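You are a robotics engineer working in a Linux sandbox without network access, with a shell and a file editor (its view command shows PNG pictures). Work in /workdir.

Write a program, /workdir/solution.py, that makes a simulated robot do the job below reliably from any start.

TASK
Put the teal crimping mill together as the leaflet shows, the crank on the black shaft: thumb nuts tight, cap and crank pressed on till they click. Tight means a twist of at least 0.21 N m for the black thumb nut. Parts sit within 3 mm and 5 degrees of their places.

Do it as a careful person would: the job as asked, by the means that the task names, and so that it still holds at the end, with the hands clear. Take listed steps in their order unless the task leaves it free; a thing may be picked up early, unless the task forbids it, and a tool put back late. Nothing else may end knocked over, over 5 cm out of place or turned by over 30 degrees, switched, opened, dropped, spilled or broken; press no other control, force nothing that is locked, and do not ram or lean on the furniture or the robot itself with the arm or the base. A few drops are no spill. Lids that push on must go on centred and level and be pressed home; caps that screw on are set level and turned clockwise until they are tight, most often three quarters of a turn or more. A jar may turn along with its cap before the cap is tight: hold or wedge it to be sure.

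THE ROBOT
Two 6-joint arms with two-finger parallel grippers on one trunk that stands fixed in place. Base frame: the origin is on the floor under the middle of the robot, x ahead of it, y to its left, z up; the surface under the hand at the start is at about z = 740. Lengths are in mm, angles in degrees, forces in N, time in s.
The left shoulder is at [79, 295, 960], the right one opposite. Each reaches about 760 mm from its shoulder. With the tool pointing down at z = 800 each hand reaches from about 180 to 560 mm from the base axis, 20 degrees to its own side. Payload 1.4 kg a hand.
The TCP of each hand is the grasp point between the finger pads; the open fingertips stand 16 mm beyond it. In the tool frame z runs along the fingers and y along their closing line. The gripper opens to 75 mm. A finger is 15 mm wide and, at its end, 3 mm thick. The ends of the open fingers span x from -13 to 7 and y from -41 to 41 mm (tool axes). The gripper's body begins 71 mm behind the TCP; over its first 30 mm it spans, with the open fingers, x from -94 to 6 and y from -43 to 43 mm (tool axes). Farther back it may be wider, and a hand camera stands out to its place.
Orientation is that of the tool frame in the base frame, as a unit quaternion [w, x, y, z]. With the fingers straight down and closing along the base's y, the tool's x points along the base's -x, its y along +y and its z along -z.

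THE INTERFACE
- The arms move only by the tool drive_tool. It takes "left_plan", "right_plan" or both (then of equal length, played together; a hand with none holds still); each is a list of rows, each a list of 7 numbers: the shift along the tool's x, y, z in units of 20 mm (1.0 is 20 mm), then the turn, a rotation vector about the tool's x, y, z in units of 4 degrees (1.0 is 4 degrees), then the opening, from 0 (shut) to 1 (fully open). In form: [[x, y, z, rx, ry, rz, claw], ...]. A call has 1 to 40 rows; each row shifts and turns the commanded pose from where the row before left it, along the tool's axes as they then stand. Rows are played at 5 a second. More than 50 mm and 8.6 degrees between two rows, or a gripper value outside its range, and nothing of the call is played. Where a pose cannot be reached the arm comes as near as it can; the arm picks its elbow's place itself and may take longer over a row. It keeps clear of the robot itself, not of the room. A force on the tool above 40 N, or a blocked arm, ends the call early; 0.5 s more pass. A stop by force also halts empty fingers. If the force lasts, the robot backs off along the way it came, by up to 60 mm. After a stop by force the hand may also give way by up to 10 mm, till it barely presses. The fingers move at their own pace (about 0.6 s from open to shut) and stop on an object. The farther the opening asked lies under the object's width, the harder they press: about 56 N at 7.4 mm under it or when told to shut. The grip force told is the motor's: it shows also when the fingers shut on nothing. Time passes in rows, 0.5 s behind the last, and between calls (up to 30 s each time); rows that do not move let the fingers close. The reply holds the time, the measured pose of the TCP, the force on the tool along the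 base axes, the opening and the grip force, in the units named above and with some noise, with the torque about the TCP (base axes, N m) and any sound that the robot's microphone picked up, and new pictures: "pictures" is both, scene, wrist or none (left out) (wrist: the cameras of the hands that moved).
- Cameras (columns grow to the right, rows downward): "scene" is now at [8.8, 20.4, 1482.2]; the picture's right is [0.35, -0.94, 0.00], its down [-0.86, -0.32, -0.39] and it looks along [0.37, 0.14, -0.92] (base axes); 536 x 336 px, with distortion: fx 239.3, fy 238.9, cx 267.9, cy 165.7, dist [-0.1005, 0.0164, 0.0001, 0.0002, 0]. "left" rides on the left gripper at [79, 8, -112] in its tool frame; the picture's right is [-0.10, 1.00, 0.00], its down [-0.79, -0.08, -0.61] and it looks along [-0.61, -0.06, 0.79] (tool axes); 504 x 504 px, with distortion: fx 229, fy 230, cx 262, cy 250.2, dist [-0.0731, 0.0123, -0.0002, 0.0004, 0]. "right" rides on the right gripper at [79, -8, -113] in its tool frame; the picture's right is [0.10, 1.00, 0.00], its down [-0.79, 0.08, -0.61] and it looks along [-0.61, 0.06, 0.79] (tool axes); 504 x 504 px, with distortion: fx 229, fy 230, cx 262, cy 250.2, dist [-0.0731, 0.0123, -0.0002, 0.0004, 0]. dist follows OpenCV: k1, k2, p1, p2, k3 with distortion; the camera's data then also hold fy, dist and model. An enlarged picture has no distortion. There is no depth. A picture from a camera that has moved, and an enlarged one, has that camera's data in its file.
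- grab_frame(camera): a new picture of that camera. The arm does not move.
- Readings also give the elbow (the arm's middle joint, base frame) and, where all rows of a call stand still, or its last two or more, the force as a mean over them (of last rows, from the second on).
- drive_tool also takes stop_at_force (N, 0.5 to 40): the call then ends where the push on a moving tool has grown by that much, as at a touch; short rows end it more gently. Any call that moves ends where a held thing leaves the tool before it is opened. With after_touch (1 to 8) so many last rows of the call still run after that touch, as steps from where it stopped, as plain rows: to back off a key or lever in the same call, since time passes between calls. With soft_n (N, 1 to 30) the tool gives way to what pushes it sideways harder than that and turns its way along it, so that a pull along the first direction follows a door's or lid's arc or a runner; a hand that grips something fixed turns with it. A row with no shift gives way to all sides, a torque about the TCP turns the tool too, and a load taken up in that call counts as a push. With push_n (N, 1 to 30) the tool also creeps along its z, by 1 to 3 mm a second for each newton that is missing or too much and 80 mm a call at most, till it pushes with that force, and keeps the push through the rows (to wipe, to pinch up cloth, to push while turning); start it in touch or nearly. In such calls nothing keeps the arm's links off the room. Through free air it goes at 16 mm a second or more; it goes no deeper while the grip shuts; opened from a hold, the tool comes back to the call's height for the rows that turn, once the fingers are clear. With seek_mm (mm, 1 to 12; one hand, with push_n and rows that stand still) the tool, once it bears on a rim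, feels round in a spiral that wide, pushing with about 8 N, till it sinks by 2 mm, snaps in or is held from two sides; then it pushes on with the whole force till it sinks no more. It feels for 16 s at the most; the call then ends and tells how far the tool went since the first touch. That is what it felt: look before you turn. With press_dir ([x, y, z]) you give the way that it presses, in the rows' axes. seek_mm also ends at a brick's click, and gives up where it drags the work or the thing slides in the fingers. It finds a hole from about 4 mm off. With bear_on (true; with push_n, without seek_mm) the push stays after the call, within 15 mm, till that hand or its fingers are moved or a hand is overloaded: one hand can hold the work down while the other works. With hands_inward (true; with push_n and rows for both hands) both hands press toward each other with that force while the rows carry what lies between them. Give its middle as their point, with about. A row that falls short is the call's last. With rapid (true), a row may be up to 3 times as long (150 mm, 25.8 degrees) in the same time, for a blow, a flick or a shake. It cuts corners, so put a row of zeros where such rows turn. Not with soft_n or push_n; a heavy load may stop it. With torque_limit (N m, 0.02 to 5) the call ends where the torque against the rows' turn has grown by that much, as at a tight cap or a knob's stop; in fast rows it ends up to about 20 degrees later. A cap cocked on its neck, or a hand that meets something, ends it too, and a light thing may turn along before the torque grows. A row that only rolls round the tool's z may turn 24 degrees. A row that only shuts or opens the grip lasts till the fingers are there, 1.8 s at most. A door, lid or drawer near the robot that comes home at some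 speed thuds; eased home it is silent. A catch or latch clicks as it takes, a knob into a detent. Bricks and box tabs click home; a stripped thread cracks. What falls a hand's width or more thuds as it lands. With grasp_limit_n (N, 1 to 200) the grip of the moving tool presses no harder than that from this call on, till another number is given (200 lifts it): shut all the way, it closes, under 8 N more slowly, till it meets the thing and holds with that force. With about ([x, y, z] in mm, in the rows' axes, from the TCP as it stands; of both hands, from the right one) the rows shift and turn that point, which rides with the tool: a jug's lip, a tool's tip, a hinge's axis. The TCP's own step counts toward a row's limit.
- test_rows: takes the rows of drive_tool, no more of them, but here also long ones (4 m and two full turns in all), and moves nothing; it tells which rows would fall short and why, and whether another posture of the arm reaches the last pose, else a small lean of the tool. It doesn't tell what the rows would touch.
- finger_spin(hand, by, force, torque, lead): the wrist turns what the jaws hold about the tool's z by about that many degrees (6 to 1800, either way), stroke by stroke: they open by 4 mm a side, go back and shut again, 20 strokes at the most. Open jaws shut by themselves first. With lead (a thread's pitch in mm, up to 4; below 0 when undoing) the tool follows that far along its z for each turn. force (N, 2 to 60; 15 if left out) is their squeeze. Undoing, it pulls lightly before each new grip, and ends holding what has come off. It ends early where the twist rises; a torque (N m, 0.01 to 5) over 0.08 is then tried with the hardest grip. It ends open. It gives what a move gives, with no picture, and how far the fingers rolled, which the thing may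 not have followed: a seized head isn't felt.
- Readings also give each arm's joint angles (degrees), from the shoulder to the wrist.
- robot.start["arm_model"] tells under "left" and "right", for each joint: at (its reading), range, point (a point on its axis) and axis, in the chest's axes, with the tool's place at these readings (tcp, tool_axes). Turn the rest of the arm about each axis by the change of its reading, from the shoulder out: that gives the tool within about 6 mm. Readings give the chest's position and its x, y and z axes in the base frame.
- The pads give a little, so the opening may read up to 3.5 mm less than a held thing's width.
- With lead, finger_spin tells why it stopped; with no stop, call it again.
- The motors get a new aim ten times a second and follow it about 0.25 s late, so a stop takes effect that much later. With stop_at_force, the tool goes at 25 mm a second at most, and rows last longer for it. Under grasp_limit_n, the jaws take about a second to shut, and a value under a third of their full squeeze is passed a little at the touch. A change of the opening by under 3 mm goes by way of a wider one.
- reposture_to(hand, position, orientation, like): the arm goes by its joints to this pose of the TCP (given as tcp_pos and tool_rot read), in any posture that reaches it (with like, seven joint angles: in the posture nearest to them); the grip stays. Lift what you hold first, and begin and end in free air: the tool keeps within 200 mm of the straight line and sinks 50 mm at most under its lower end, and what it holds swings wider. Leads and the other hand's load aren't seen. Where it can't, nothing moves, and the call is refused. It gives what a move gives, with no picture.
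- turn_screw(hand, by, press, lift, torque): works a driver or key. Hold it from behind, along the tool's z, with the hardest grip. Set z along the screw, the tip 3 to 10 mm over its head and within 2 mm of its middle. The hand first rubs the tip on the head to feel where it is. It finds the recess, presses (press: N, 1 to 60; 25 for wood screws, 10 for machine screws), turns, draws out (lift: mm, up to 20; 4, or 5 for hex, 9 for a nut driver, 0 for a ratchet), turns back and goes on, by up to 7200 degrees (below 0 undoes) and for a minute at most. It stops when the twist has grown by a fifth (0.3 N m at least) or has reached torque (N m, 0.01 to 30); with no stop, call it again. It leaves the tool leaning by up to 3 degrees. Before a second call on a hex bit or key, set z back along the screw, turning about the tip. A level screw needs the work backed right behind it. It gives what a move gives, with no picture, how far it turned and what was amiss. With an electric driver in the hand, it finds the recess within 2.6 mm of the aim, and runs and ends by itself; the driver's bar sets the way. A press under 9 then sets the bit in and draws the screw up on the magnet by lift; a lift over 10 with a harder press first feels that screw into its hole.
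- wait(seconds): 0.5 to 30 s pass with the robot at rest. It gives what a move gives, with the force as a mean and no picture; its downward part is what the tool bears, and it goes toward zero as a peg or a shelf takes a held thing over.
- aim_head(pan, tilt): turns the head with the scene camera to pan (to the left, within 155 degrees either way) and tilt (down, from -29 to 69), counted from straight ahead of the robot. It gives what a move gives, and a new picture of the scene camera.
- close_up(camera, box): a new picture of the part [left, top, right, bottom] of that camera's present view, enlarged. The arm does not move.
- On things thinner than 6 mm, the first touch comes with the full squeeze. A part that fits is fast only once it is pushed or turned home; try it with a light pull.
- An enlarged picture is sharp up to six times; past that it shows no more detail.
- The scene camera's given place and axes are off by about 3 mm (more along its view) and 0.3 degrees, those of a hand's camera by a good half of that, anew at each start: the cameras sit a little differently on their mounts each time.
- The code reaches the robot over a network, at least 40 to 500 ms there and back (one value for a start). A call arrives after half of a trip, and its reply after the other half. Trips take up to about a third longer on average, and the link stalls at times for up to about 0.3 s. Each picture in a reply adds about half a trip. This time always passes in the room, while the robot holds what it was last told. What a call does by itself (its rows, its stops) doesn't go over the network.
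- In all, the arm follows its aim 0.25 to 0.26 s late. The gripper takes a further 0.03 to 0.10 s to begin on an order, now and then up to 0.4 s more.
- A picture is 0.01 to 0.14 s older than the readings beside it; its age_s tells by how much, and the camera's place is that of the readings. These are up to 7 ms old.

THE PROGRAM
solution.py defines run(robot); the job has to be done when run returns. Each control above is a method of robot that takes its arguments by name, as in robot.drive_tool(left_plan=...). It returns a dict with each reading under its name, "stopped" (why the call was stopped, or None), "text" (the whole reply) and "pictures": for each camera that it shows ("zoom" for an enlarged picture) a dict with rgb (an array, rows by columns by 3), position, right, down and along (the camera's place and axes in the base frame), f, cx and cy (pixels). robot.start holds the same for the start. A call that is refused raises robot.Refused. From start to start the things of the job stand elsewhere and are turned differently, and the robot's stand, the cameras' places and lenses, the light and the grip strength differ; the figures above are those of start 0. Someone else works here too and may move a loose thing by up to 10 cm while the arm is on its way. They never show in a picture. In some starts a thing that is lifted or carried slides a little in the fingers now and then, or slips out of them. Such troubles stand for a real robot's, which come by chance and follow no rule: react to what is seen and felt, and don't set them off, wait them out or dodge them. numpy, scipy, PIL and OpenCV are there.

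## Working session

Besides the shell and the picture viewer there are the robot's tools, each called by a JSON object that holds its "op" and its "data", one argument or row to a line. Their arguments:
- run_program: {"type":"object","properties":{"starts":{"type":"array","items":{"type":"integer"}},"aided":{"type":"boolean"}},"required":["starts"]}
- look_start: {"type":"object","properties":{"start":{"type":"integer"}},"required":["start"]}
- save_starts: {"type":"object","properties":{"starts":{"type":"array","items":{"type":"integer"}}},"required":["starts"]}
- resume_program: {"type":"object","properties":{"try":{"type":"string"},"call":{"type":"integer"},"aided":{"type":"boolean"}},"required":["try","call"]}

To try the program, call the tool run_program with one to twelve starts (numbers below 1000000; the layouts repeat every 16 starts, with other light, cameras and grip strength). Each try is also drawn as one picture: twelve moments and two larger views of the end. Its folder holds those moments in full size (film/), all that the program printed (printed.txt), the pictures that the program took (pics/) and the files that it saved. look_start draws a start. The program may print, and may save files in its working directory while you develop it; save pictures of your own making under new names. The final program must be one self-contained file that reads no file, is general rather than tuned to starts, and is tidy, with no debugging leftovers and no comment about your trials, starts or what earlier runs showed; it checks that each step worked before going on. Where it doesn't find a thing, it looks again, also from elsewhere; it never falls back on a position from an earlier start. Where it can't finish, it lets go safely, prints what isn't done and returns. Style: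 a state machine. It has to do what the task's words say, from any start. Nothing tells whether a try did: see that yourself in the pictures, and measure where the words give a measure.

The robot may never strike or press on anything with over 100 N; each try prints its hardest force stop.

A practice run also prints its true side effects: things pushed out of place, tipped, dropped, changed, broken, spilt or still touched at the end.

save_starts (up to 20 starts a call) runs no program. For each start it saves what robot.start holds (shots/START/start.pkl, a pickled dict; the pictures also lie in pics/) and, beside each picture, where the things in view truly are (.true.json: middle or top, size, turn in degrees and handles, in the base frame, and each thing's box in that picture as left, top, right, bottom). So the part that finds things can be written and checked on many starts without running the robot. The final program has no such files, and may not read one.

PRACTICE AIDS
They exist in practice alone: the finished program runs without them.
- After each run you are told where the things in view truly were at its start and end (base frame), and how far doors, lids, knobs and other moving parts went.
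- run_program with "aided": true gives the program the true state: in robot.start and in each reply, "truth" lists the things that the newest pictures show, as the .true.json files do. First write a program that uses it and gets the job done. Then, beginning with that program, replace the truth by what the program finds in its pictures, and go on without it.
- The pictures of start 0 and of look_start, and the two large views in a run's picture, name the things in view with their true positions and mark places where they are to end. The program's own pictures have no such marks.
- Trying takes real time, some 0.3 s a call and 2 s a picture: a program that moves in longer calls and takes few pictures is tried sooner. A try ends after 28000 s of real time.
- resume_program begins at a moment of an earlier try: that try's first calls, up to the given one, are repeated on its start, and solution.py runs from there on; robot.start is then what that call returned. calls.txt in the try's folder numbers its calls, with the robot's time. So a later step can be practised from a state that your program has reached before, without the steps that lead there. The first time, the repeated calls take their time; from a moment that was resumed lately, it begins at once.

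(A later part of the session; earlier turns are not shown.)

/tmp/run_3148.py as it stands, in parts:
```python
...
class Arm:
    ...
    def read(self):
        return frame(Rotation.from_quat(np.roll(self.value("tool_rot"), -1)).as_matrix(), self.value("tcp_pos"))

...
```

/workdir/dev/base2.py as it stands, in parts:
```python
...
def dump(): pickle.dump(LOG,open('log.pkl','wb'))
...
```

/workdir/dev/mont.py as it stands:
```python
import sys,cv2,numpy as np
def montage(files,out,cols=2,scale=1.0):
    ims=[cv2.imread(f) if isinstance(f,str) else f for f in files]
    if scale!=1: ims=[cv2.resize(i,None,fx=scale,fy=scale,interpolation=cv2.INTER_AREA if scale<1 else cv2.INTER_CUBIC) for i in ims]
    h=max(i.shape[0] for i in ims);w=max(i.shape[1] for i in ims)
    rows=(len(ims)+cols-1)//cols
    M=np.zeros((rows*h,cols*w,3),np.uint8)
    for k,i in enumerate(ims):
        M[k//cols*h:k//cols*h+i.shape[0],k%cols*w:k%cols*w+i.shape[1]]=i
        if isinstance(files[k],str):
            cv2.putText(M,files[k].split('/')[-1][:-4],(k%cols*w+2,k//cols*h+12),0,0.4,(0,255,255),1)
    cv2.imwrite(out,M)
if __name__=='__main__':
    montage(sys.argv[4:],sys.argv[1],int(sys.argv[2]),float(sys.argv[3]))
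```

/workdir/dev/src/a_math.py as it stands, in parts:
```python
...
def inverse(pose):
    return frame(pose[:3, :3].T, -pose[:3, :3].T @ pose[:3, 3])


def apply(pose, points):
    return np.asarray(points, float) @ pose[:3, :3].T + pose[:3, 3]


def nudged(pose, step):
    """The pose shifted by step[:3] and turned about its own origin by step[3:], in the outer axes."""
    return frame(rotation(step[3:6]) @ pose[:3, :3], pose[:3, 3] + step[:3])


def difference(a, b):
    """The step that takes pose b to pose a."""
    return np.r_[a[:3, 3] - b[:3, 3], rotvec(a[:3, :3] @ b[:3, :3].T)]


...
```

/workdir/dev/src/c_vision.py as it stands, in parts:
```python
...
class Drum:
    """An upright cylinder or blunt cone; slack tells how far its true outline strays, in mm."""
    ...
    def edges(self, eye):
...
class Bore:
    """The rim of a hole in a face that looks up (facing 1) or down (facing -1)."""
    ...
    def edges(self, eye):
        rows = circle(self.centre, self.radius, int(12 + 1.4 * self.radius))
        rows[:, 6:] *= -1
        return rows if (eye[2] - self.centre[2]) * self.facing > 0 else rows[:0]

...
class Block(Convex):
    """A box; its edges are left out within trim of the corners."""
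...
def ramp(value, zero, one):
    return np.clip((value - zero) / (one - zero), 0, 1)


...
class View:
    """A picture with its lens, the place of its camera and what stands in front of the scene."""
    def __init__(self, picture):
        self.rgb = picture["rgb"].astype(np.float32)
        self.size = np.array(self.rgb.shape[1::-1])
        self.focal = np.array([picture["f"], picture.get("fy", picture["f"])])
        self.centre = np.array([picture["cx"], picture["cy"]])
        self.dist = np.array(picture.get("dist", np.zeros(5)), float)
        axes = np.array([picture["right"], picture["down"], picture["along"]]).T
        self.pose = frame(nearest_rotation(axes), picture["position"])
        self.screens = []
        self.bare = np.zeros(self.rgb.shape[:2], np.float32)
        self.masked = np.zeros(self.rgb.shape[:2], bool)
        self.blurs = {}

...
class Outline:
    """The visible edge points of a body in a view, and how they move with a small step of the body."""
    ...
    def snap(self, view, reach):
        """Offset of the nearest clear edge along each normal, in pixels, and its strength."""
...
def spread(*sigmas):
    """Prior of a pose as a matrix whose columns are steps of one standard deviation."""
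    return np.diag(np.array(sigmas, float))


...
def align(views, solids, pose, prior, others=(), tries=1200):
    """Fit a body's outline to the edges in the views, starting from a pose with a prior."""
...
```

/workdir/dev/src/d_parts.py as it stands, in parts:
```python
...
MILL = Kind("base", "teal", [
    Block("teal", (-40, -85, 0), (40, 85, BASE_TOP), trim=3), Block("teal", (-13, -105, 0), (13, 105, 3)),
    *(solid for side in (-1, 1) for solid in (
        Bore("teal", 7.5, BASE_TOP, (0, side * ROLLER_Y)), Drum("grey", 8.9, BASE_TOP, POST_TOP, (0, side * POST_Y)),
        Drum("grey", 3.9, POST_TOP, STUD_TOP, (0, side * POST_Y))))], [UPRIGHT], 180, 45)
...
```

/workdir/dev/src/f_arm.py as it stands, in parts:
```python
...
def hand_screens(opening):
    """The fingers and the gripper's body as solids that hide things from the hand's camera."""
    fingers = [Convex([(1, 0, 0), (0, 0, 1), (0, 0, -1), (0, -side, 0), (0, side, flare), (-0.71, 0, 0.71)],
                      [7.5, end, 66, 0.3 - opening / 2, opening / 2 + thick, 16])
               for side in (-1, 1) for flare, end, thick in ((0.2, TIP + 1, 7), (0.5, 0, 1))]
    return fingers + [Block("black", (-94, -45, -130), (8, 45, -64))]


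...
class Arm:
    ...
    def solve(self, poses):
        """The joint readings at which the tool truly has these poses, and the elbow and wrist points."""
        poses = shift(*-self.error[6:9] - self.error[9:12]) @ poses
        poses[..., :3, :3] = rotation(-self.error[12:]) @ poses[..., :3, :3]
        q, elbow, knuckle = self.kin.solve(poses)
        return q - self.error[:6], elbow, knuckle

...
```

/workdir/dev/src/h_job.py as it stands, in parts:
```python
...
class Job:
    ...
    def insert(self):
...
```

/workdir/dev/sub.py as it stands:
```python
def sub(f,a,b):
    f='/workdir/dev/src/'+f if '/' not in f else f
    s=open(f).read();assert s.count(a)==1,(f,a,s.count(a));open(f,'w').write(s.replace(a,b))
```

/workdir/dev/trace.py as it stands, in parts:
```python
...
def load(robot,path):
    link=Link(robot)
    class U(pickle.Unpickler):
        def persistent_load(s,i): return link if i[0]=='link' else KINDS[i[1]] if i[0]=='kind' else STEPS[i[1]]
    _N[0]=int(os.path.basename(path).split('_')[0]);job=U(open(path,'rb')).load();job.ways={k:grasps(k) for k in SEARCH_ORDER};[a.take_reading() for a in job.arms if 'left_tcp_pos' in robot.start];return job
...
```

View /workdir/start0/pics/000_scene.png

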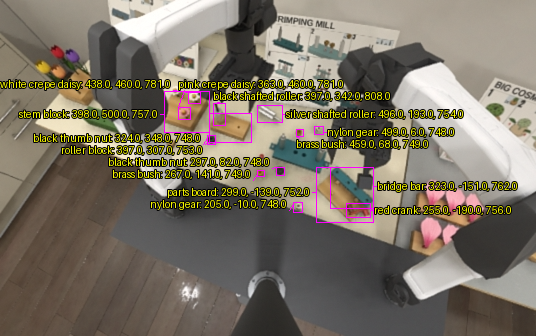

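```bash
cd /workdir; cat dev/dbg.py dev/trace.py dev/dbgmk.sh dev/mk.sh dev/r.sh dev/tr.sh dev/sub.py dev/shapefit.py; ls runs; cat shots/0/pics/*scene*.true.json | head -c 5000
```

```text
import sys,pickle,json,glob,time
sys.path.insert(0,'/workdir/dev')
from mont import montage
np.set_printoptions(precision=2,suppress=True,linewidth=170)
def overlay(view,bodies,others=(),sc=1,crop=None):
    im=cv2.resize(np.clip(view.rgb[:,:,::-1],0,255).astype(np.uint8),None,fx=sc,fy=sc,interpolation=cv2.INTER_CUBIC);U=[]
    for i,(s,p) in enumerate(bodies):
        o=Outline(view,s,p,list(others))
        for u in o.pixels: cv2.circle(im,tuple(np.int32(((u+.5)*sc-.5)*16)),20,[(255,0,255),(0,255,0),(255,255,0)][i%3],-1,cv2.LINE_AA,4);U.append((u+.5)*sc)
    if crop and U:
        U=np.array(U);c=(U.min(0)+U.max(0))/2;w=max(40,(U.max(0)-U.min(0)).max()/2*1.25)
        im=cv2.warpAffine(im,np.array([[crop/2/w,0,crop/2-c[0]*crop/2/w],[0,crop/2/w,crop/2-c[1]*crop/2/w]]),(crop,crop),flags=cv2.INTER_CUBIC)
    return im
def rpose(r,h):
    q=r[h+'_tool_rot'];return frame(Rotation.from_quat([*q[1:],q[0]]).as_matrix(),r[h+'_tcp_pos'])
def loadpic(path):
    import cam;return cam.load(path)

# ---- development tracing
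import pickle,os,time,sys,traceback
np.set_printoptions(precision=1,suppress=True,linewidth=200)
_T=open('trace.txt','w') if os.getcwd()!='/workdir' else sys.stdout
_N=[0,0];_J=[None];_R=[]
def say(*a):
    print(*a,file=_T,flush=True)
def _overlay(view,solids,pose,others,name):
    im=np.clip(view.rgb[:,:,::-1],0,255).astype(np.uint8).copy()
    for u in Outline(view,solids,pose,list(others)).pixels: cv2.circle(im,tuple(np.int32(u*16)),14,(255,0,255),-1,cv2.LINE_AA,4)
    os.makedirs('ov',exist_ok=True);cv2.imwrite(f'ov/{name}.jpg',im)
_align=align
def align(views,solids,pose,prior,others=(),tries=1200):
    fit=_align(views,solids,pose,prior,others,tries)
    if views[0].size[0]<600:
        who=sys._getframe(1).f_code.co_name;who=sys._getframe(2).f_code.co_name if who[0]=='<' else who;_N[1]+=1
        say(f'    {_N[0]:03d}_{_N[1]} {who} sup {fit.support:.2f} n{fit.count} d',difference(fit.pose,pose))
        _overlay(views[0],solids,fit.pose,others,f'{_N[0]:03d}_{_N[1]}_{who}')
    return fit
_call=Link.call
def _tcall(self,control,**kw):
    J=_J[0];r=_call(self,control,**kw);_N[0]+=1;_N[1]=0
    if control not in('close_up','grab_frame'):
        t=[l for l in r['text'].split('\n') if l and not l.startswith(('left_','right_','chest','head','t:','pictures','truth')) and 'joints allow' not in l]
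        h='left' if 'left_plan' in kw or kw.get('hand')=='left' else 'right'
        o={k:(np.round(v,2).tolist() if k!='hand' else v) for k,v in kw.items() if not k.endswith('_plan')}
        if h+'_width' in r: say(f'  {_N[0]:03d} {control[:6]} {h[0]} n{len(kw.get(h+"_plan",[]))}',o or '','F',np.array(r[h+'_wrist_force']),'w',r[h+'_width'],*t)
    if 'truth' in r and r['truth']: _R[:]=r['truth']['things'] if isinstance(r['truth'],dict) else r['truth']
    return r
Link.call=_tcall
def _wrap(name):
    f=getattr(Job,name)
    def g(self):
        _J[0]=self;m=self.move
        save(self,name);say(f'{name} [{_N[0]}] t={self.link.reading["t"]:.0f}',self.todo[0].name if self.todo else '')
        r=f(self);m=self.move
        if name=='plan' and m: say('   ',m.arm.name,'final' if m.final else 'stage','lean',round(angle(m.way.pose[:3,2],-UP)),'w',m.way.width,'from',m.part.pose[:3,3],'to',m.target[:3,3],'err',m.arm.error,'mount',m.arm.mount)
        elif m and m.part.pose is not None and self.todo:
            p=m.arm.pose@m.arm.grip if m.arm.part else m.part.pose
            say('    = off target',difference(p,levelled(m.part.kind,p,m.target)),*(('grip',difference(m.arm.grip,levelled(m.part.kind,m.arm.grip,inverse(m.way.pose)))) if m.arm.part else ()))
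            near=[t for t in _R if m.part.kind.name in t['name']]
            if near and name!='carry':
                t=min(near,key=lambda t:np.linalg.norm(t['centre']-apply(p,m.part.kind.middle)));say('    truth',t['centre'],'tilt',t['tilt'],'yaw',t['yaw'],'z',t['foot_top_z'],'believed',apply(p,m.part.kind.middle))
        return r
    g.__name__=name;setattr(Job,name,g)
KINDS=[MILL,*SEARCH_ORDER]
class _P(pickle.Pickler):
    def persistent_id(s,o):
        if isinstance(o,Link): return ('link',0)
        if isinstance(o,Kind): return ('kind',KINDS.index(o))
        if isinstance(o,Step): return ('step',STEPS.index(o))
        if isinstance(o,(Job,Arm,Room,Part,Move,Grasp)): return None
sys.modules.setdefault('dbgmod',type(sys)('dbgmod'))
for _c in list(globals().values()):
    if isinstance(_c,type) and _c.__module__==__name__: _c.__module__='dbgmod';setattr(sys.modules['dbgmod'],_c.__name__,_c)
def save(job,name):
    os.makedirs('st',exist_ok=True)
    with open(f'st/{_N[0]}_{name}.pkl','wb') as f: _P(f).dump(job)
def load(robot,path):
    link=Link(robot)
    class U(pickle.Unpickler):
        def persistent_load(s,i): return link if i[0]=='link' else KINDS[i[1]] if i[0]=='kind' else STEPS[i[1]]
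    _N[0]=int(os.path.basename(path).split('_')[0]);job=U(open(path,'rb')).load();job.ways={k:grasps(k) for k in SEARCH_ORDER};[a.take_reading() for a in job.arms if 'left_tcp_pos' in robot.start];return job
for _n in STATES: _wrap(_n)
def run(robot):
    try:
        if RESUME:
            job=load(robot,RESUME);name=os.path.basename(RESUME)[:-4].split('_',1)[1]
            if 'experiment' in globals(): experiment(job)
            else: job.run(getattr(job,name))
        else: Job(robot).run()
    except Exception: say(traceback.format_exc()[-900:]);print('crashed')
#!/bin/bash
# usage: dbgmk.sh [state-pickle] [experiment.py]  -> traced solution.py
cd /workdir; python - "$@" <<'P'
import sys,re,glob
src=''.join(open(f).read() for f in sorted(glob.glob('dev/src/*.py')))
states=re.findall(r'    def (\w+)\(self\):',src[src.index('# ---- states'):])
states=[s for s in states if 'return self.'+s+'\n' in src or s=='survey' or re.search(r'(else|return) self\.'+s+r'( if|\n)',src)]
res=repr('/workdir/'+sys.argv[1]) if len(sys.argv)>1 else None
open('solution.py','w').write(src+f'\nSTATES={states}\nRESUME={res}\n'+(open(sys.argv[2]).read() if len(sys.argv)>2 else '')+open('dev/trace.py').read())
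P
python -m py_compile solution.py
#!/bin/bash
# build solution.py from the sources plus the given extra files
cd /workdir; cat dev/src/*.py "$@" > solution.py; python -c "import solution"
#!/bin/bash
# run a test script with all sources and debug helpers in front
cd /workdir; cat dev/src/*.py dev/dbg.py "$1" > /tmp/run_$$.py; shift; python /tmp/run_$$.py "$@"
#!/bin/bash
# show the trace of the last (or given) run from a pattern on
cd /workdir; d=${2:-$(ls -d runs/* | tail -1)}; echo $d
sed -n "/${1:-.}/,\$p" $d/trace.txt | sed -E 's/ +/ /g; s/\[ /[/g; s/ \]/]/g; s/drive_ //; s/sight_//; s/-0\. /0 /g; s/-0\.\]/0]/g; s/([0-9])\.( |\])/\1\2/g' | cut -c1-${W:-220}
def sub(f,a,b):
    f='/workdir/dev/src/'+f if '/' not in f else f
    s=open(f).read();assert s.count(a)==1,(f,a,s.count(a));open(f,'w').write(s.replace(a,b))
def shapefit(views_poses,make,g,free,rounds=4,pr=None):
    g={k:a+.013*(i+1) for i,(k,a) in enumerate(g.items())};poses=[p for v,p in views_poses]
    for it in range(rounds):
        A=[];b=[];nf=len(free)
        for i,(v,_) in enumerate(views_poses):
            S=make(g);poses[i]=align([v],S,poses[i],spread(*([8,8,8,3,3,3] if it==0 else [1,1,1,1,1,1])) if pr is None or it else pr,tries=3000 if it==0 else 0).pose
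            o=Outline(v,S,poses[i],[]);off,st=o.snap(v,np.median(o.scale)*(.7 if it<rounds-2 else .3))
            eye=apply(inverse(poses[i]),v.eye);J=np.zeros((o.count,nf+6*len(poses)));J[:,nf+6*i:nf+6*i+6]=o.slope
            base=np.vstack([s.edges(eye) for s in S])[:,:3];loc=apply(inverse(poses[i]),o.points)
            idx=np.argmin(((loc[:,None]-base[None])**2).sum(-1),1)
            for j,k in enumerate(free):
                g2=dict(g);g2[k]+=1e-5;b2=np.vstack([s.edges(eye) for s in make(g2)])[:,:3]
                if b2.shape!=base.shape: g2[k]-=2e-5;b2=2*base-np.vstack([s.edges(eye) for s in make(g2)])[:,:3]
                if b2.shape==base.shape: J[:,j]=((((b2-base)[idx]*1e5)@poses[i][:3,:3].T)*o.slope[:,:3]).sum(1)
            w=ramp(st,.08,.4)/np.hypot(.7,o.slack*.7);A.append(J*w[:,None]);b.append(off*w)
        A=np.vstack(A);b=np.concatenate(b);x=np.zeros(A.shape[1])
        for _ in range(8):
            w=1/(1+(b-A@x)**2/2);x=np.linalg.solve(A.T*w@A+np.eye(len(x))*.5,A.T@(w*b))
        for j,k in enumerate(free): g[k]+=x[j]
        poses=[nudged(p,x[nf+6*i:nf+6*i+6]) for i,p in enumerate(poses)]
    print({k:round(float(a),2) for k,a in g.items()})
    return g,poses
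002_start1
003_start0
004_start0
005_start0
006_start1
006_start13
006_start2
006_start3
007_start0
008_start0
009_start0
009_start1
009_start10
009_start11
009_start2
009_start3
009_start4
009_start5
009_start6
009_start7
009_start8
009_start9
010_start0
011_start1
012_start1
013_start1
014_start1
015_start1
016_start1
017_start1
018_start1
019_start1
020_start1
021_start1
{"time_s": 0.0, "things": [{"name": "brass bush", "centre": [267.0, 141.0, 749.0], "size": [22.0, 21.0, 18.0], "yaw": -162.0, "tilt": 0, "foot_top_z": [740.0, 758.0], "box": [257, 170, 264, 176]}, {"name": "silver shafted roller", "centre": [496.0, 193.0, 754.0], "size": [29.0, 29.0, 112.0], "yaw": -16.0, "tilt": 90, "foot_top_z": [740.0, 769.0], "box": [257, 105, 282, 122]}, {"name": "nylon gear", "centre": [205.0, -10.0, 748.0], "size": [29.0, 28.0, 16.0], "yaw": -87.0, "tilt": 0, "foot_top_z": [740.0, 756.0], "box": [293, 202, 302, 212]}, {"name": "brass bush", "centre": [459.0, 68.0, 749.0], "size": [22.0, 21.0, 18.0], "yaw": -110.0, "tilt": 0, "foot_top_z": [740.0, 758.0], "box": [296, 129, 303, 136]}, {"name": "black shafted roller", "centre": [397.0, 342.0, 808.0], "size": [29.0, 29.0, 121.0], "yaw": -91.0, "tilt": 0, "foot_top_z": [748.0, 869.0], "box": [213, 103, 225, 125]}, {"name": "nylon gear", "centre": [499.0, 6.0, 748.0], "size": [29.0, 28.0, 16.0], "yaw": -119.0, "tilt": 0, "foot_top_z": [740.0, 756.0], "box": [314, 126, 323, 134]}, {"name": "bridge bar", "centre": [323.0, -151.0, 762.0], "size": [158.0, 32.0, 8.0], "yaw": -118.0, "tilt": 0, "foot_top_z": [758.0, 766.0], "box": [330, 167, 373, 208]}, {"name": "black thumb nut", "centre": [324.0, 348.0, 748.0], "size": [28.0, 27.0, 16.0], "yaw": -80.0, "tilt": 0, "foot_top_z": [740.0, 756.0], "box": [207, 135, 215, 144]}, {"name": "black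 thumb nut", "centre": [297.0, 82.0, 748.0], "size": [28.0, 27.0, 16.0], "yaw": -90.0, "tilt": 0, "foot_top_z": [740.0, 756.0], "box": [276, 167, 284, 175]}, {"name": "red shaft cap", "centre": [326.0, 158.0, 746.0], "size": [16.0, 16.0, 13.0], "yaw": -87.0, "tilt": 0, "foot_top_z": [740.0, 753.0]}, {"name": "red crank", "centre": [255.0, -190.0, 756.0], "size": [61.0, 18.0, 50.0], "yaw": 128.0, "tilt": 88, "foot_top_z": [746.0, 767.0], "box": [346, 203, 370, 217]}, {"name": "parts board", "centre": [299.0, -139.0, 752.0], "size": [150.0, 110.0, 24.0], "yaw": -118.0, "tilt": 0, "foot_top_z": [740.0, 764.0], "box": [316, 167, 373, 222]}, {"name": "roller block", "centre": [397.0, 307.0, 753.0], "size": [130.0, 70.0, 26.0], "yaw": -91.0, "tilt": 0, "foot_top_z": [740.0, 766.0], "box": [209, 113, 251, 142]}, {"name": "pink crepe daisy", "centre": [363.0, 460.0, 781.0], "size": [43.0, 41.0, 71.0], "yaw": -90.0, "tilt": 0, "foot_top_z": [746.0, 817.0], "box": [178, 107, 190, 119]}, {"name": "white crepe daisy", "centre": [438.0, 460.0, 781.0], "size": [43.0, 41.0, 71.0], "yaw": -90.0, "tilt": 0, "foot_top_z": [746.0, 817.0], "box": [188, 92, 200, 103]}, {"name": "stem block", "centre": [398.0, 500.0, 757.0], "size": [140.0, 130.0, 34.0], "yaw": -90.0, "tilt": 0, "foot_top_z": [740.0, 774.0], "box": [164, 91, 209, 132]}]}
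```

```bash
cd /workdir; cat > /tmp/a.py <<'E'
L=pickle.load(open('runs/021_start1/L.pkl','rb'))
for pics,cam,_,tool,mill in L:
    print(len(pics),[ (p['rgb'].shape[:2],round(p['f'],1),round(p['cx'],2),round(p['cy'],2)) for p in pics])
    print(cam[:3,3],tool[:3,3],mill[:3,3])
print(L[0][0][0].keys())
ims=[]
for pics,cam,_,tool,mill in L[:2]:
    for p in pics: ims.append(p['rgb'][:,:,::-1])
cv2.imwrite('/tmp/m.jpg',cv2.resize(np.vstack([np.hstack(ims[i:i+3]) for i in range(0,6,3)]),None,fx=1,fy=1))
E
dev/r.sh /tmp/a.py
```

```text
6 [((504, 504), 229.0, 262.0, 250.2), ((504, 504), 522.3, 240.3, 374.9), ((504, 504), 1046.2, 481.6, 651.9), ((504, 504), 1041.8, -21.8, 650.9), ((504, 504), 1062.5, 481.7, 338.8), ((504, 504), 1058.8, -22.2, 338.5)]
[374.7   50.94 986.14] [455.57  42.46 870.84] [475.71  42.57 740.  ]
6 [((504, 504), 229.0, 262.0, 250.2), ((504, 504), 459.3, 215.5, 366.6), ((504, 504), 899.6, 352.0, 713.2), ((504, 504), 891.2, 14.3, 711.2), ((504, 504), 949.5, 353.7, 222.0), ((504, 504), 942.9, 7.6, 222.0)]
[394.55 196.74 928.14] [445.64  93.12 847.17] [475.71  42.57 740.  ]
6 [((504, 504), 229.0, 262.0, 250.2), ((504, 504), 531.2, 284.3, 397.0), ((504, 504), 1027.1, 553.9, 767.6), ((504, 504), 1039.2, 69.0, 770.8), ((504, 504), 1088.7, 563.2, 284.8), ((504, 504), 1097.5, 64.3, 284.9)]
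[573.79 105.64 972.2 ] [499.56  52.35 864.71] [475.71  42.57 740.  ]
6 [((504, 504), 229.0, 262.0, 250.2), ((504, 504), 448.0, 325.4, 313.5), ((504, 504), 875.3, 636.0, 543.1), ((504, 504), 912.9, 140.3, 549.6), ((504, 504), 890.5, 638.3, 194.9), ((504, 504), 925.9, 140.4, 194.2)]
[276.36   4.29 855.7 ] [406.84  43.31 818.85] [475.71  42.57 740.  ]
dict_keys(['position', 'right', 'down', 'along', 'f', 'cx', 'cy', 'fy', 'dist', 'model', 'age_s', 'rgb'])
```

View /tmp/m.jpg

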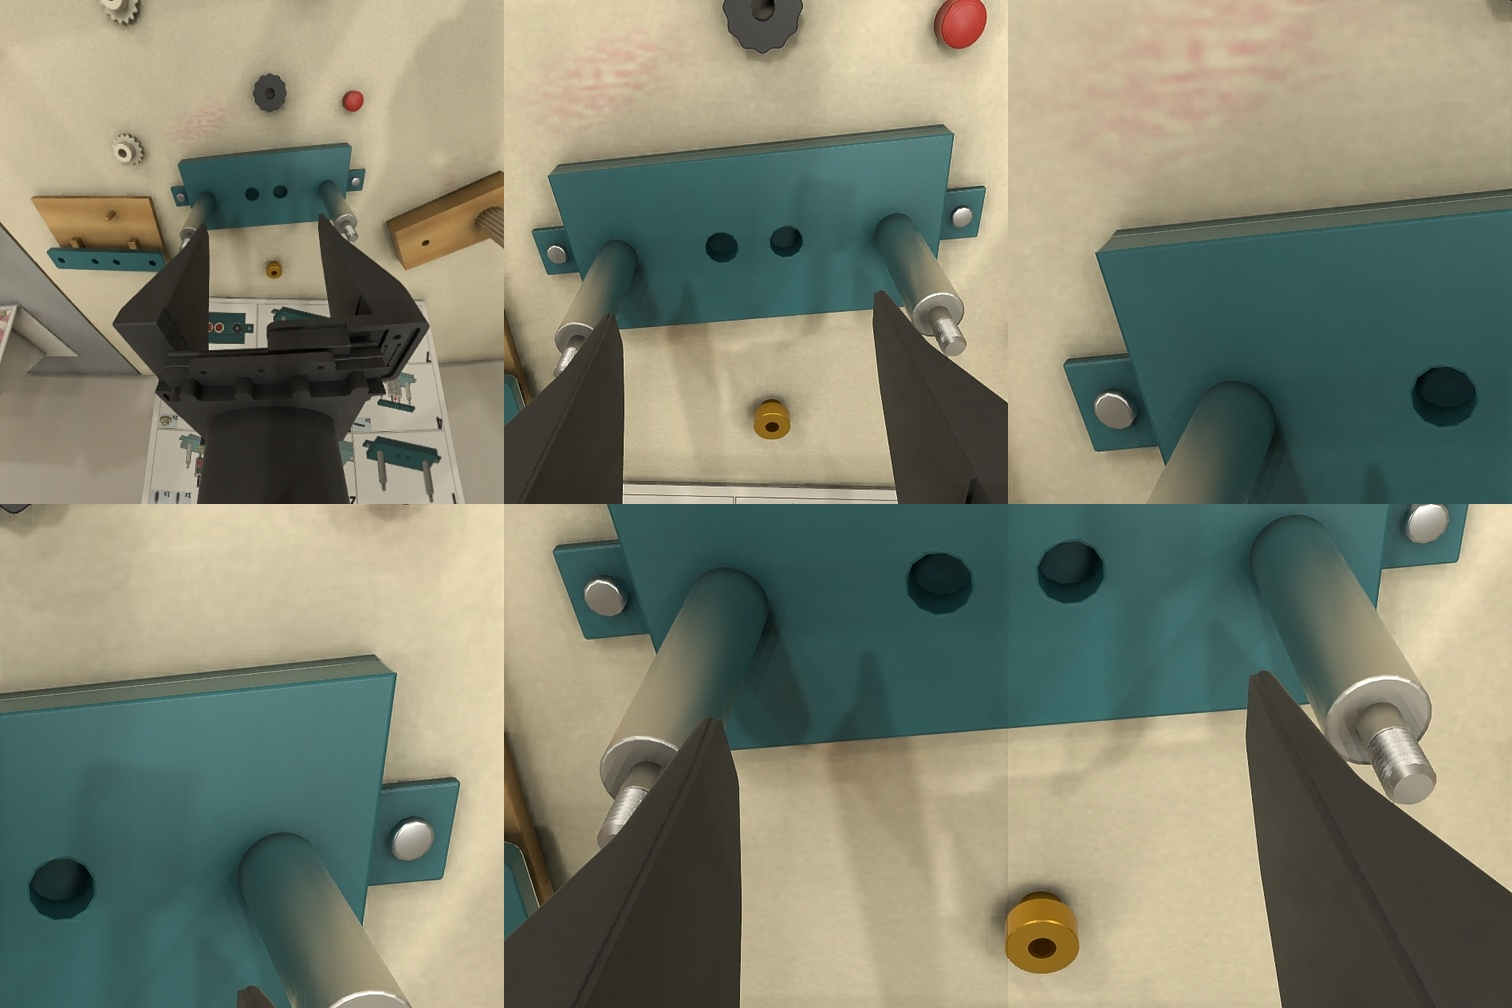

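```bash
cd /workdir; python - <<'E'
import sys;sys.path.insert(0,'dev')
from sub import sub
sub('c_vision.py','self.centre = np.array([picture["cx"], picture["cy"]])','self.centre = np.array([picture["cx"], picture["cy"]]) - 0.5')
E
cat > dev/shapefit2.py <<'E'
def shapefit2(groups,make,g,free,rounds=5,first=None,reach=(.7,.3),verbose=True):
    """groups: list of (views, pose); one pose per group"""
    g={k:a+.0013*(i+1) for i,(k,a) in enumerate(g.items())};poses=[p for v,p in groups];nf=len(free)
    for it in range(rounds):
        A=[];b=[];tags=[]
        for i,(vs,_) in enumerate(groups):
            S=make(g)
            if it==0 and first is not None: poses[i]=align(vs,S,poses[i],first,tries=3000).pose
            for v in vs:
                o=Outline(v,S,poses[i],[])
                if o.count<4: continue
                off,st=o.snap(v,max(1.5,np.median(o.scale)*(reach[0] if it<rounds-2 else reach[1])))
                eye=apply(inverse(poses[i]),v.eye);J=np.zeros((o.count,nf+6*len(poses)));J[:,nf+6*i:nf+6*i+6]=o.slope
                base=np.vstack([s.edges(eye) for s in S])[:,:3];loc=apply(inverse(poses[i]),o.points)
                idx=np.argmin(((loc[:,None]-base[None])**2).sum(-1),1)
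                for j,k in enumerate(free):
                    g2=dict(g);g2[k]+=1e-5;b2=np.vstack([s.edges(eye) for s in make(g2)])[:,:3]
                    if b2.shape!=base.shape: g2[k]-=2e-5;b2=2*base-np.vstack([s.edges(eye) for s in make(g2)])[:,:3]
                    if b2.shape==base.shape: J[:,j]=((((b2-base)[idx]*1e5)@poses[i][:3,:3].T)*o.slope[:,:3]).sum(1)
                w=ramp(st,.08,.4)/np.hypot(.7,o.slack*.7);A.append(J*w[:,None]);b.append(off*w)
                tags+=[(i,ow,*l,of/sc,s_) for ow,l,of,sc,s_ in zip(o.owner,loc,off,o.scale,st)]
        A=np.vstack(A);b=np.concatenate(b);x=np.zeros(A.shape[1])
        for _ in range(8):
            w=1/(1+(b-A@x)**2/2);x=np.linalg.solve(A.T*w@A+np.eye(len(x))*.5,A.T@(w*b))
        for j,k in enumerate(free): g[k]+=x[j]
        poses=[nudged(p,x[nf+6*i:nf+6*i+6]) for i,p in enumerate(poses)]
    if verbose: print({k:round(float(a),2) for k,a in g.items()})
    return g,poses,np.array(tags)
E
cat > /tmp/a.py <<'E'
exec(open('dev/shapefit2.py').read())
L=pickle.load(open('runs/021_start1/L.pkl','rb'))
def views(pics,cam,tool):
    vs=[View(p) for p in pics]
    for v in vs: v.pose=cam.copy();v.screens=[(hand_screens(75),tool)]
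    return vs
def make(g):
    return [Block("teal", (-g['hx'], -g['hy'], g['z0']), (g['hx'], g['hy'], g['top']), trim=3), Block("teal", (-g['tx'], -g['ty'], 0), (g['tx'], g['ty'], g['tz'])),
    *(solid for side in (-1, 1) for solid in (
        Bore("teal", g['hr'], g['htop'], (0, side * g['ry'])), Drum("grey", g['pr'], g['htop'], g['pt'], (0, side * 64)),
        Drum("grey", g['sr'], g['pt'], g['st'], (0, side * 64))))]
g=dict(hx=40,hy=85,z0=0,top=16.3,tx=13,ty=105,tz=3,hr=7.5,htop=16.3,ry=15,pr=8.9,pt=88,sr=3.9,st=107.5)
G=[(views(p[2:],c,t),m) for p,c,_,t,m in L]
G2=[([views(p,c,t)[1]]+views(p[2:],c,t),m) for p,c,_,t,m in L]
g2,poses,tags=shapefit2(G2,make,g,[k for k in g if k!='htop'],first=spread(3,3,3,1,1,1))
for (p,c,_,t,m),P in zip(L,poses):
    vs=views(p,c,t)
    print('ref',difference(P,m))
    for name,S in (('old',MILL.solids),('new',make(g2))):
      for nm,vv in (('wide',vs[:1]),('zoom',vs[1:2]),('tiles',vs[2:])):
        f=align(vv,S,P,spread(3,3,3,1,1,1),tries=0)
        e=lambda q:(apply(f.pose,q)-apply(P,q))
        print('  ',name,nm,round(f.support,2),'hole',e((0,15,16)),'top',e((0,15,110)),difference(f.pose,P)[3:])
pickle.dump((g2,poses),open('/tmp/g2.pkl','wb'))
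for ow in range(8):
    t=tags[(tags[:,1]==ow)&(tags[:,6]>.2)];print(ow,len(t),np.percentile(t[:,5],[10,25,50,75,90]))
E
dev/r.sh /tmp/a.py
```

```text
{'hx': 40.11, 'hy': 85.03, 'z0': 0.41, 'top': 16.07, 'tx': 12.24, 'ty': 105.57, 'tz': 2.95, 'hr': 7.45, 'htop': 16.31, 'ry': 14.98, 'pr': 8.94, 'pt': 87.25, 'sr': 3.91, 'st': 105.84}
ref [-0.29  1.06  2.19  0.27  0.43  0.16]
   old wide 0.77 hole [ 0.35 -0.05 -0.86] top [-0.16  0.24 -0.85] [-0.18 -0.31 -0.08]
   old zoom 0.73 hole [ 0.09  0.01 -0.39] top [-0.23 -0.09 -0.39] [ 0.06 -0.2   0.1 ]
   old tiles 0.69 hole [-0.01 -0.02 -0.1 ] top [-0.13 -0.07 -0.1 ] [ 0.03 -0.07  0.05]
   new wide 0.8 hole [ 0.22 -0.02 -0.34] top [ 0.21  0.33 -0.34] [-0.21 -0.01 -0.13]
   new zoom 0.8 hole [0.01 0.04 0.01] top [0.03 0.03 0.01] [0.01 0.01 0.01]
   new tiles 0.81 hole [-0.   -0.01  0.  ] top [-0.01 -0.01  0.  ] [ 0.   -0.01  0.  ]
ref [0.02 0.54 1.31 0.07 0.34 0.23]
   old wide 0.71 hole [ 0.14 -0.16 -0.45] top [ 0.2  -0.   -0.46] [-0.09  0.03  0.01]
   old zoom 0.67 hole [ 0.02  0.06 -0.21] top [-0.12  0.18 -0.21] [-0.07 -0.08  0.04]
   old tiles 0.68 hole [-0.06  0.03 -0.09] top [-0.11  0.08 -0.09] [-0.03 -0.03  0.01]
   new wide 0.74 hole [ 0.12 -0.17 -0.22] top [ 0.41 -0.34 -0.22] [ 0.1   0.18 -0.03]
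   new zoom 0.74 hole [-0.03  0.11  0.14] top [0.08 0.01 0.14] [0.06 0.07 0.04]
   new tiles 0.77 hole [ 0.03 -0.06 -0.08] top [-0.   -0.03 -0.08] [-0.02 -0.02 -0.01]
ref [-0.87 -0.12  1.82  0.15  0.3  -0.15]
   old wide 0.74 hole [-0.52 -0.11 -0.84] top [-0.17 -0.01 -0.84] [-0.06  0.21  0.13]
   old zoom 0.72 hole [-0.07  0.01 -0.4 ] top [ 0.22 -0.02 -0.41] [ 0.02  0.17 -0.03]
   old tiles 0.68 hole [-0.   -0.01 -0.24] top [ 0.21  0.03 -0.24] [-0.03  0.13 -0.06]
   new wide 0.76 hole [-0.22  0.01 -0.01] top [-0.23 -0.09 -0.01] [ 0.06 -0.01  0.07]
   new zoom 0.77 hole [0.06 0.02 0.13] top [ 0.03 -0.05  0.13] [ 0.04 -0.02 -0.02]
   new tiles 0.8 hole [-0.02 -0.01 -0.05] top [-0.01  0.01 -0.05] [-0.01  0.01  0.01]
ref [ 0.19 -0.56  1.76  0.14  0.1   0.14]
   old wide 0.86 hole [ 0.32  0.03 -0.31] top [ 0.34  0.26 -0.31] [-0.14  0.01 -0.  ]
   old zoom 0.8 hole [ 0.18  0.01 -0.2 ] top [ 0.24  0.1  -0.2 ] [-0.05  0.04  0.18]
   old tiles 0.74 hole [ 0.09 -0.04 -0.13] top [ 0.21 -0.03 -0.13] [-0.01  0.08  0.14]
   new wide 0.88 hole [-0.04  0.01  0.05] top [-0.02 -0.03  0.05] [0.02 0.01 0.03]
   new zoom 0.88 hole [ 0.03  0.05 -0.05] top [ 0.03  0.03 -0.05] [ 0.01 -0.    0.02]
   new tiles 0.89 hole [-0.03 -0.01  0.02] top [-0.02 -0.01  0.02] [ 0.    0.01 -0.01]
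0 588 [-0.09 -0.03  0.    0.05  0.11]
1 85 [-0.84 -0.11  0.01  0.35  1.03]
2 209 [-0.16 -0.06  0.03  0.08  0.14]
3 424 [-0.16 -0.05  0.01  0.06  0.13]
4 156 [-0.2  -0.09 -0.01  0.07  0.28]
5 224 [-0.12 -0.07  0.02  0.08  0.12]
6 542 [-0.14 -0.05  0.    0.04  0.1 ]
7 246 [-0.23 -0.08 -0.01  0.08  0.23]
```

```bash
cd /workdir; ls runs/008_start0 runs/008_start0/pics | head -80; cat > /tmp/a.py <<'E'
L=pickle.load(open('runs/008_start0/log.pkl','rb'))
print(type(L),len(L))
for e in L: print([ (k if not hasattr(v,'shape') else k) for k,v in e.items()][:8] if isinstance(e,dict) else [type(x) if not isinstance(x,str) else x for x in e])
E
dev/r.sh /tmp/a.py | head -60
```

```text
runs/008_start0:
calls.txt
film
film.png
log.pkl
pics
printed.txt
solution.py

runs/008_start0/pics:
000_left.json
000_left.png
000_right.json
000_right.png
000_scene.json
000_scene.png
005_left.json
005_left.png
006_zoom.json
006_zoom.png
010_left.json
010_left.png
011_zoom.json
011_zoom.png
015_left.json
015_left.png
016_zoom.json
016_zoom.png
020_left.json
020_left.png
021_zoom.json
021_zoom.png
025_left.json
025_left.png
026_zoom.json
026_zoom.png
031_right.json
031_right.png
032_zoom.json
032_zoom.png
036_right.json
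036_right.png
037_zoom.json
037_zoom.png
041_right.json
041_right.png
042_zoom.json
042_zoom.png
045_scene.json
045_scene.png
046_left.json
046_left.png
047_zoom.json
047_zoom.png
049_left.json
049_left.png
050_zoom.json
050_zoom.png
051_left.json
051_left.png
052_zoom.json
052_zoom.png
053_left.json
053_left.png
055_zoom.json
055_zoom.png
<class 'list'> 25
['stopped', 'text', 't', 'left_tcp_pos', 'left_tool_rot', 'left_wrist_force', 'left_moment', 'left_width']
['stopped', 'text', 't', 'left_tcp_pos', 'left_tool_rot', 'left_wrist_force', 'left_moment', 'left_width']
['stopped', 'text', '5.82 times; it has an f, cx and cy of its own', 'pics', 'tag']
['stopped', 'text', 't', 'left_tcp_pos', 'left_tool_rot', 'left_wrist_force', 'left_moment', 'left_width']
['stopped', 'text', '5.81 times; it has an f, cx and cy of its own', 'pics', 'tag']
['stopped', 'text', 't', 'left_tcp_pos', 'left_tool_rot', 'left_wrist_force', 'left_moment', 'left_width']
['stopped', 'text', '5.84 times; it has an f, cx and cy of its own', 'pics', 'tag']
['stopped', 'text', 't', 'left_tcp_pos', 'left_tool_rot', 'left_wrist_force', 'left_moment', 'left_width']
['stopped', 'text', '2.35 times; it has an f, cx and cy of its own', 'pics', 'tag']
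['stopped', 'text', 't', 'left_tcp_pos', 'left_tool_rot', 'left_wrist_force', 'left_moment', 'left_width']
['stopped', 'text', '2.96 times; it has an f, cx and cy of its own', 'pics', 'tag']
['stopped', 'text', 't', 'left_tcp_pos', 'left_tool_rot', 'left_wrist_force', 'left_moment', 'left_width']
['stopped', 'text', '5.60 times; it has an f, cx and cy of its own', 'pics', 'tag']
['stopped', 'text', 't', 'left_tcp_pos', 'left_tool_rot', 'left_wrist_force', 'left_moment', 'left_width']
['stopped', 'text', '3.42 times; it has an f, cx and cy of its own', 'pics', 'tag']
['stopped', 'text', 't', 'left_tcp_pos', 'left_tool_rot', 'left_wrist_force', 'left_moment', 'left_width']
['stopped', 'text', '1.77 times; it has an f, cx and cy of its own', 'pics', 'tag']
['stopped', 'text', 't', 'left_tcp_pos', 'left_tool_rot', 'left_wrist_force', 'left_moment', 'left_width']
['stopped', 'text', '2.65 times; it has an f, cx and cy of its own', 'pics', 'tag']
['stopped', 'text', 't', 'left_tcp_pos', 'left_tool_rot', 'left_wrist_force', 'left_mean force', 'left_moment']
['stopped', 'text', '2.65 times; it has an f, cx and cy of its own', 'pics', 'tag']
['stopped', 'text', 't', 'left_tcp_pos', 'left_tool_rot', 'left_wrist_force', 'left_moment', 'left_width']
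['stopped', 'text', '2.65 times; it has an f, cx and cy of its own', 'pics', 'tag']
['stopped', 'text', 't', 'left_tcp_pos', 'left_tool_rot', 'left_wrist_force', 'left_moment', 'left_width']
['stopped', 'text', '2.65 times; it has an f, cx and cy of its own', 'pics', 'tag']
```

```bash
cd /workdir; python dev/mont.py /tmp/m.jpg 4 0.8 runs/008_start0/pics/0{06,11,16,21,26,32,37,42}_zoom.png; ls /tmp/m.jpg
```

```text
/tmp/m.jpg
```

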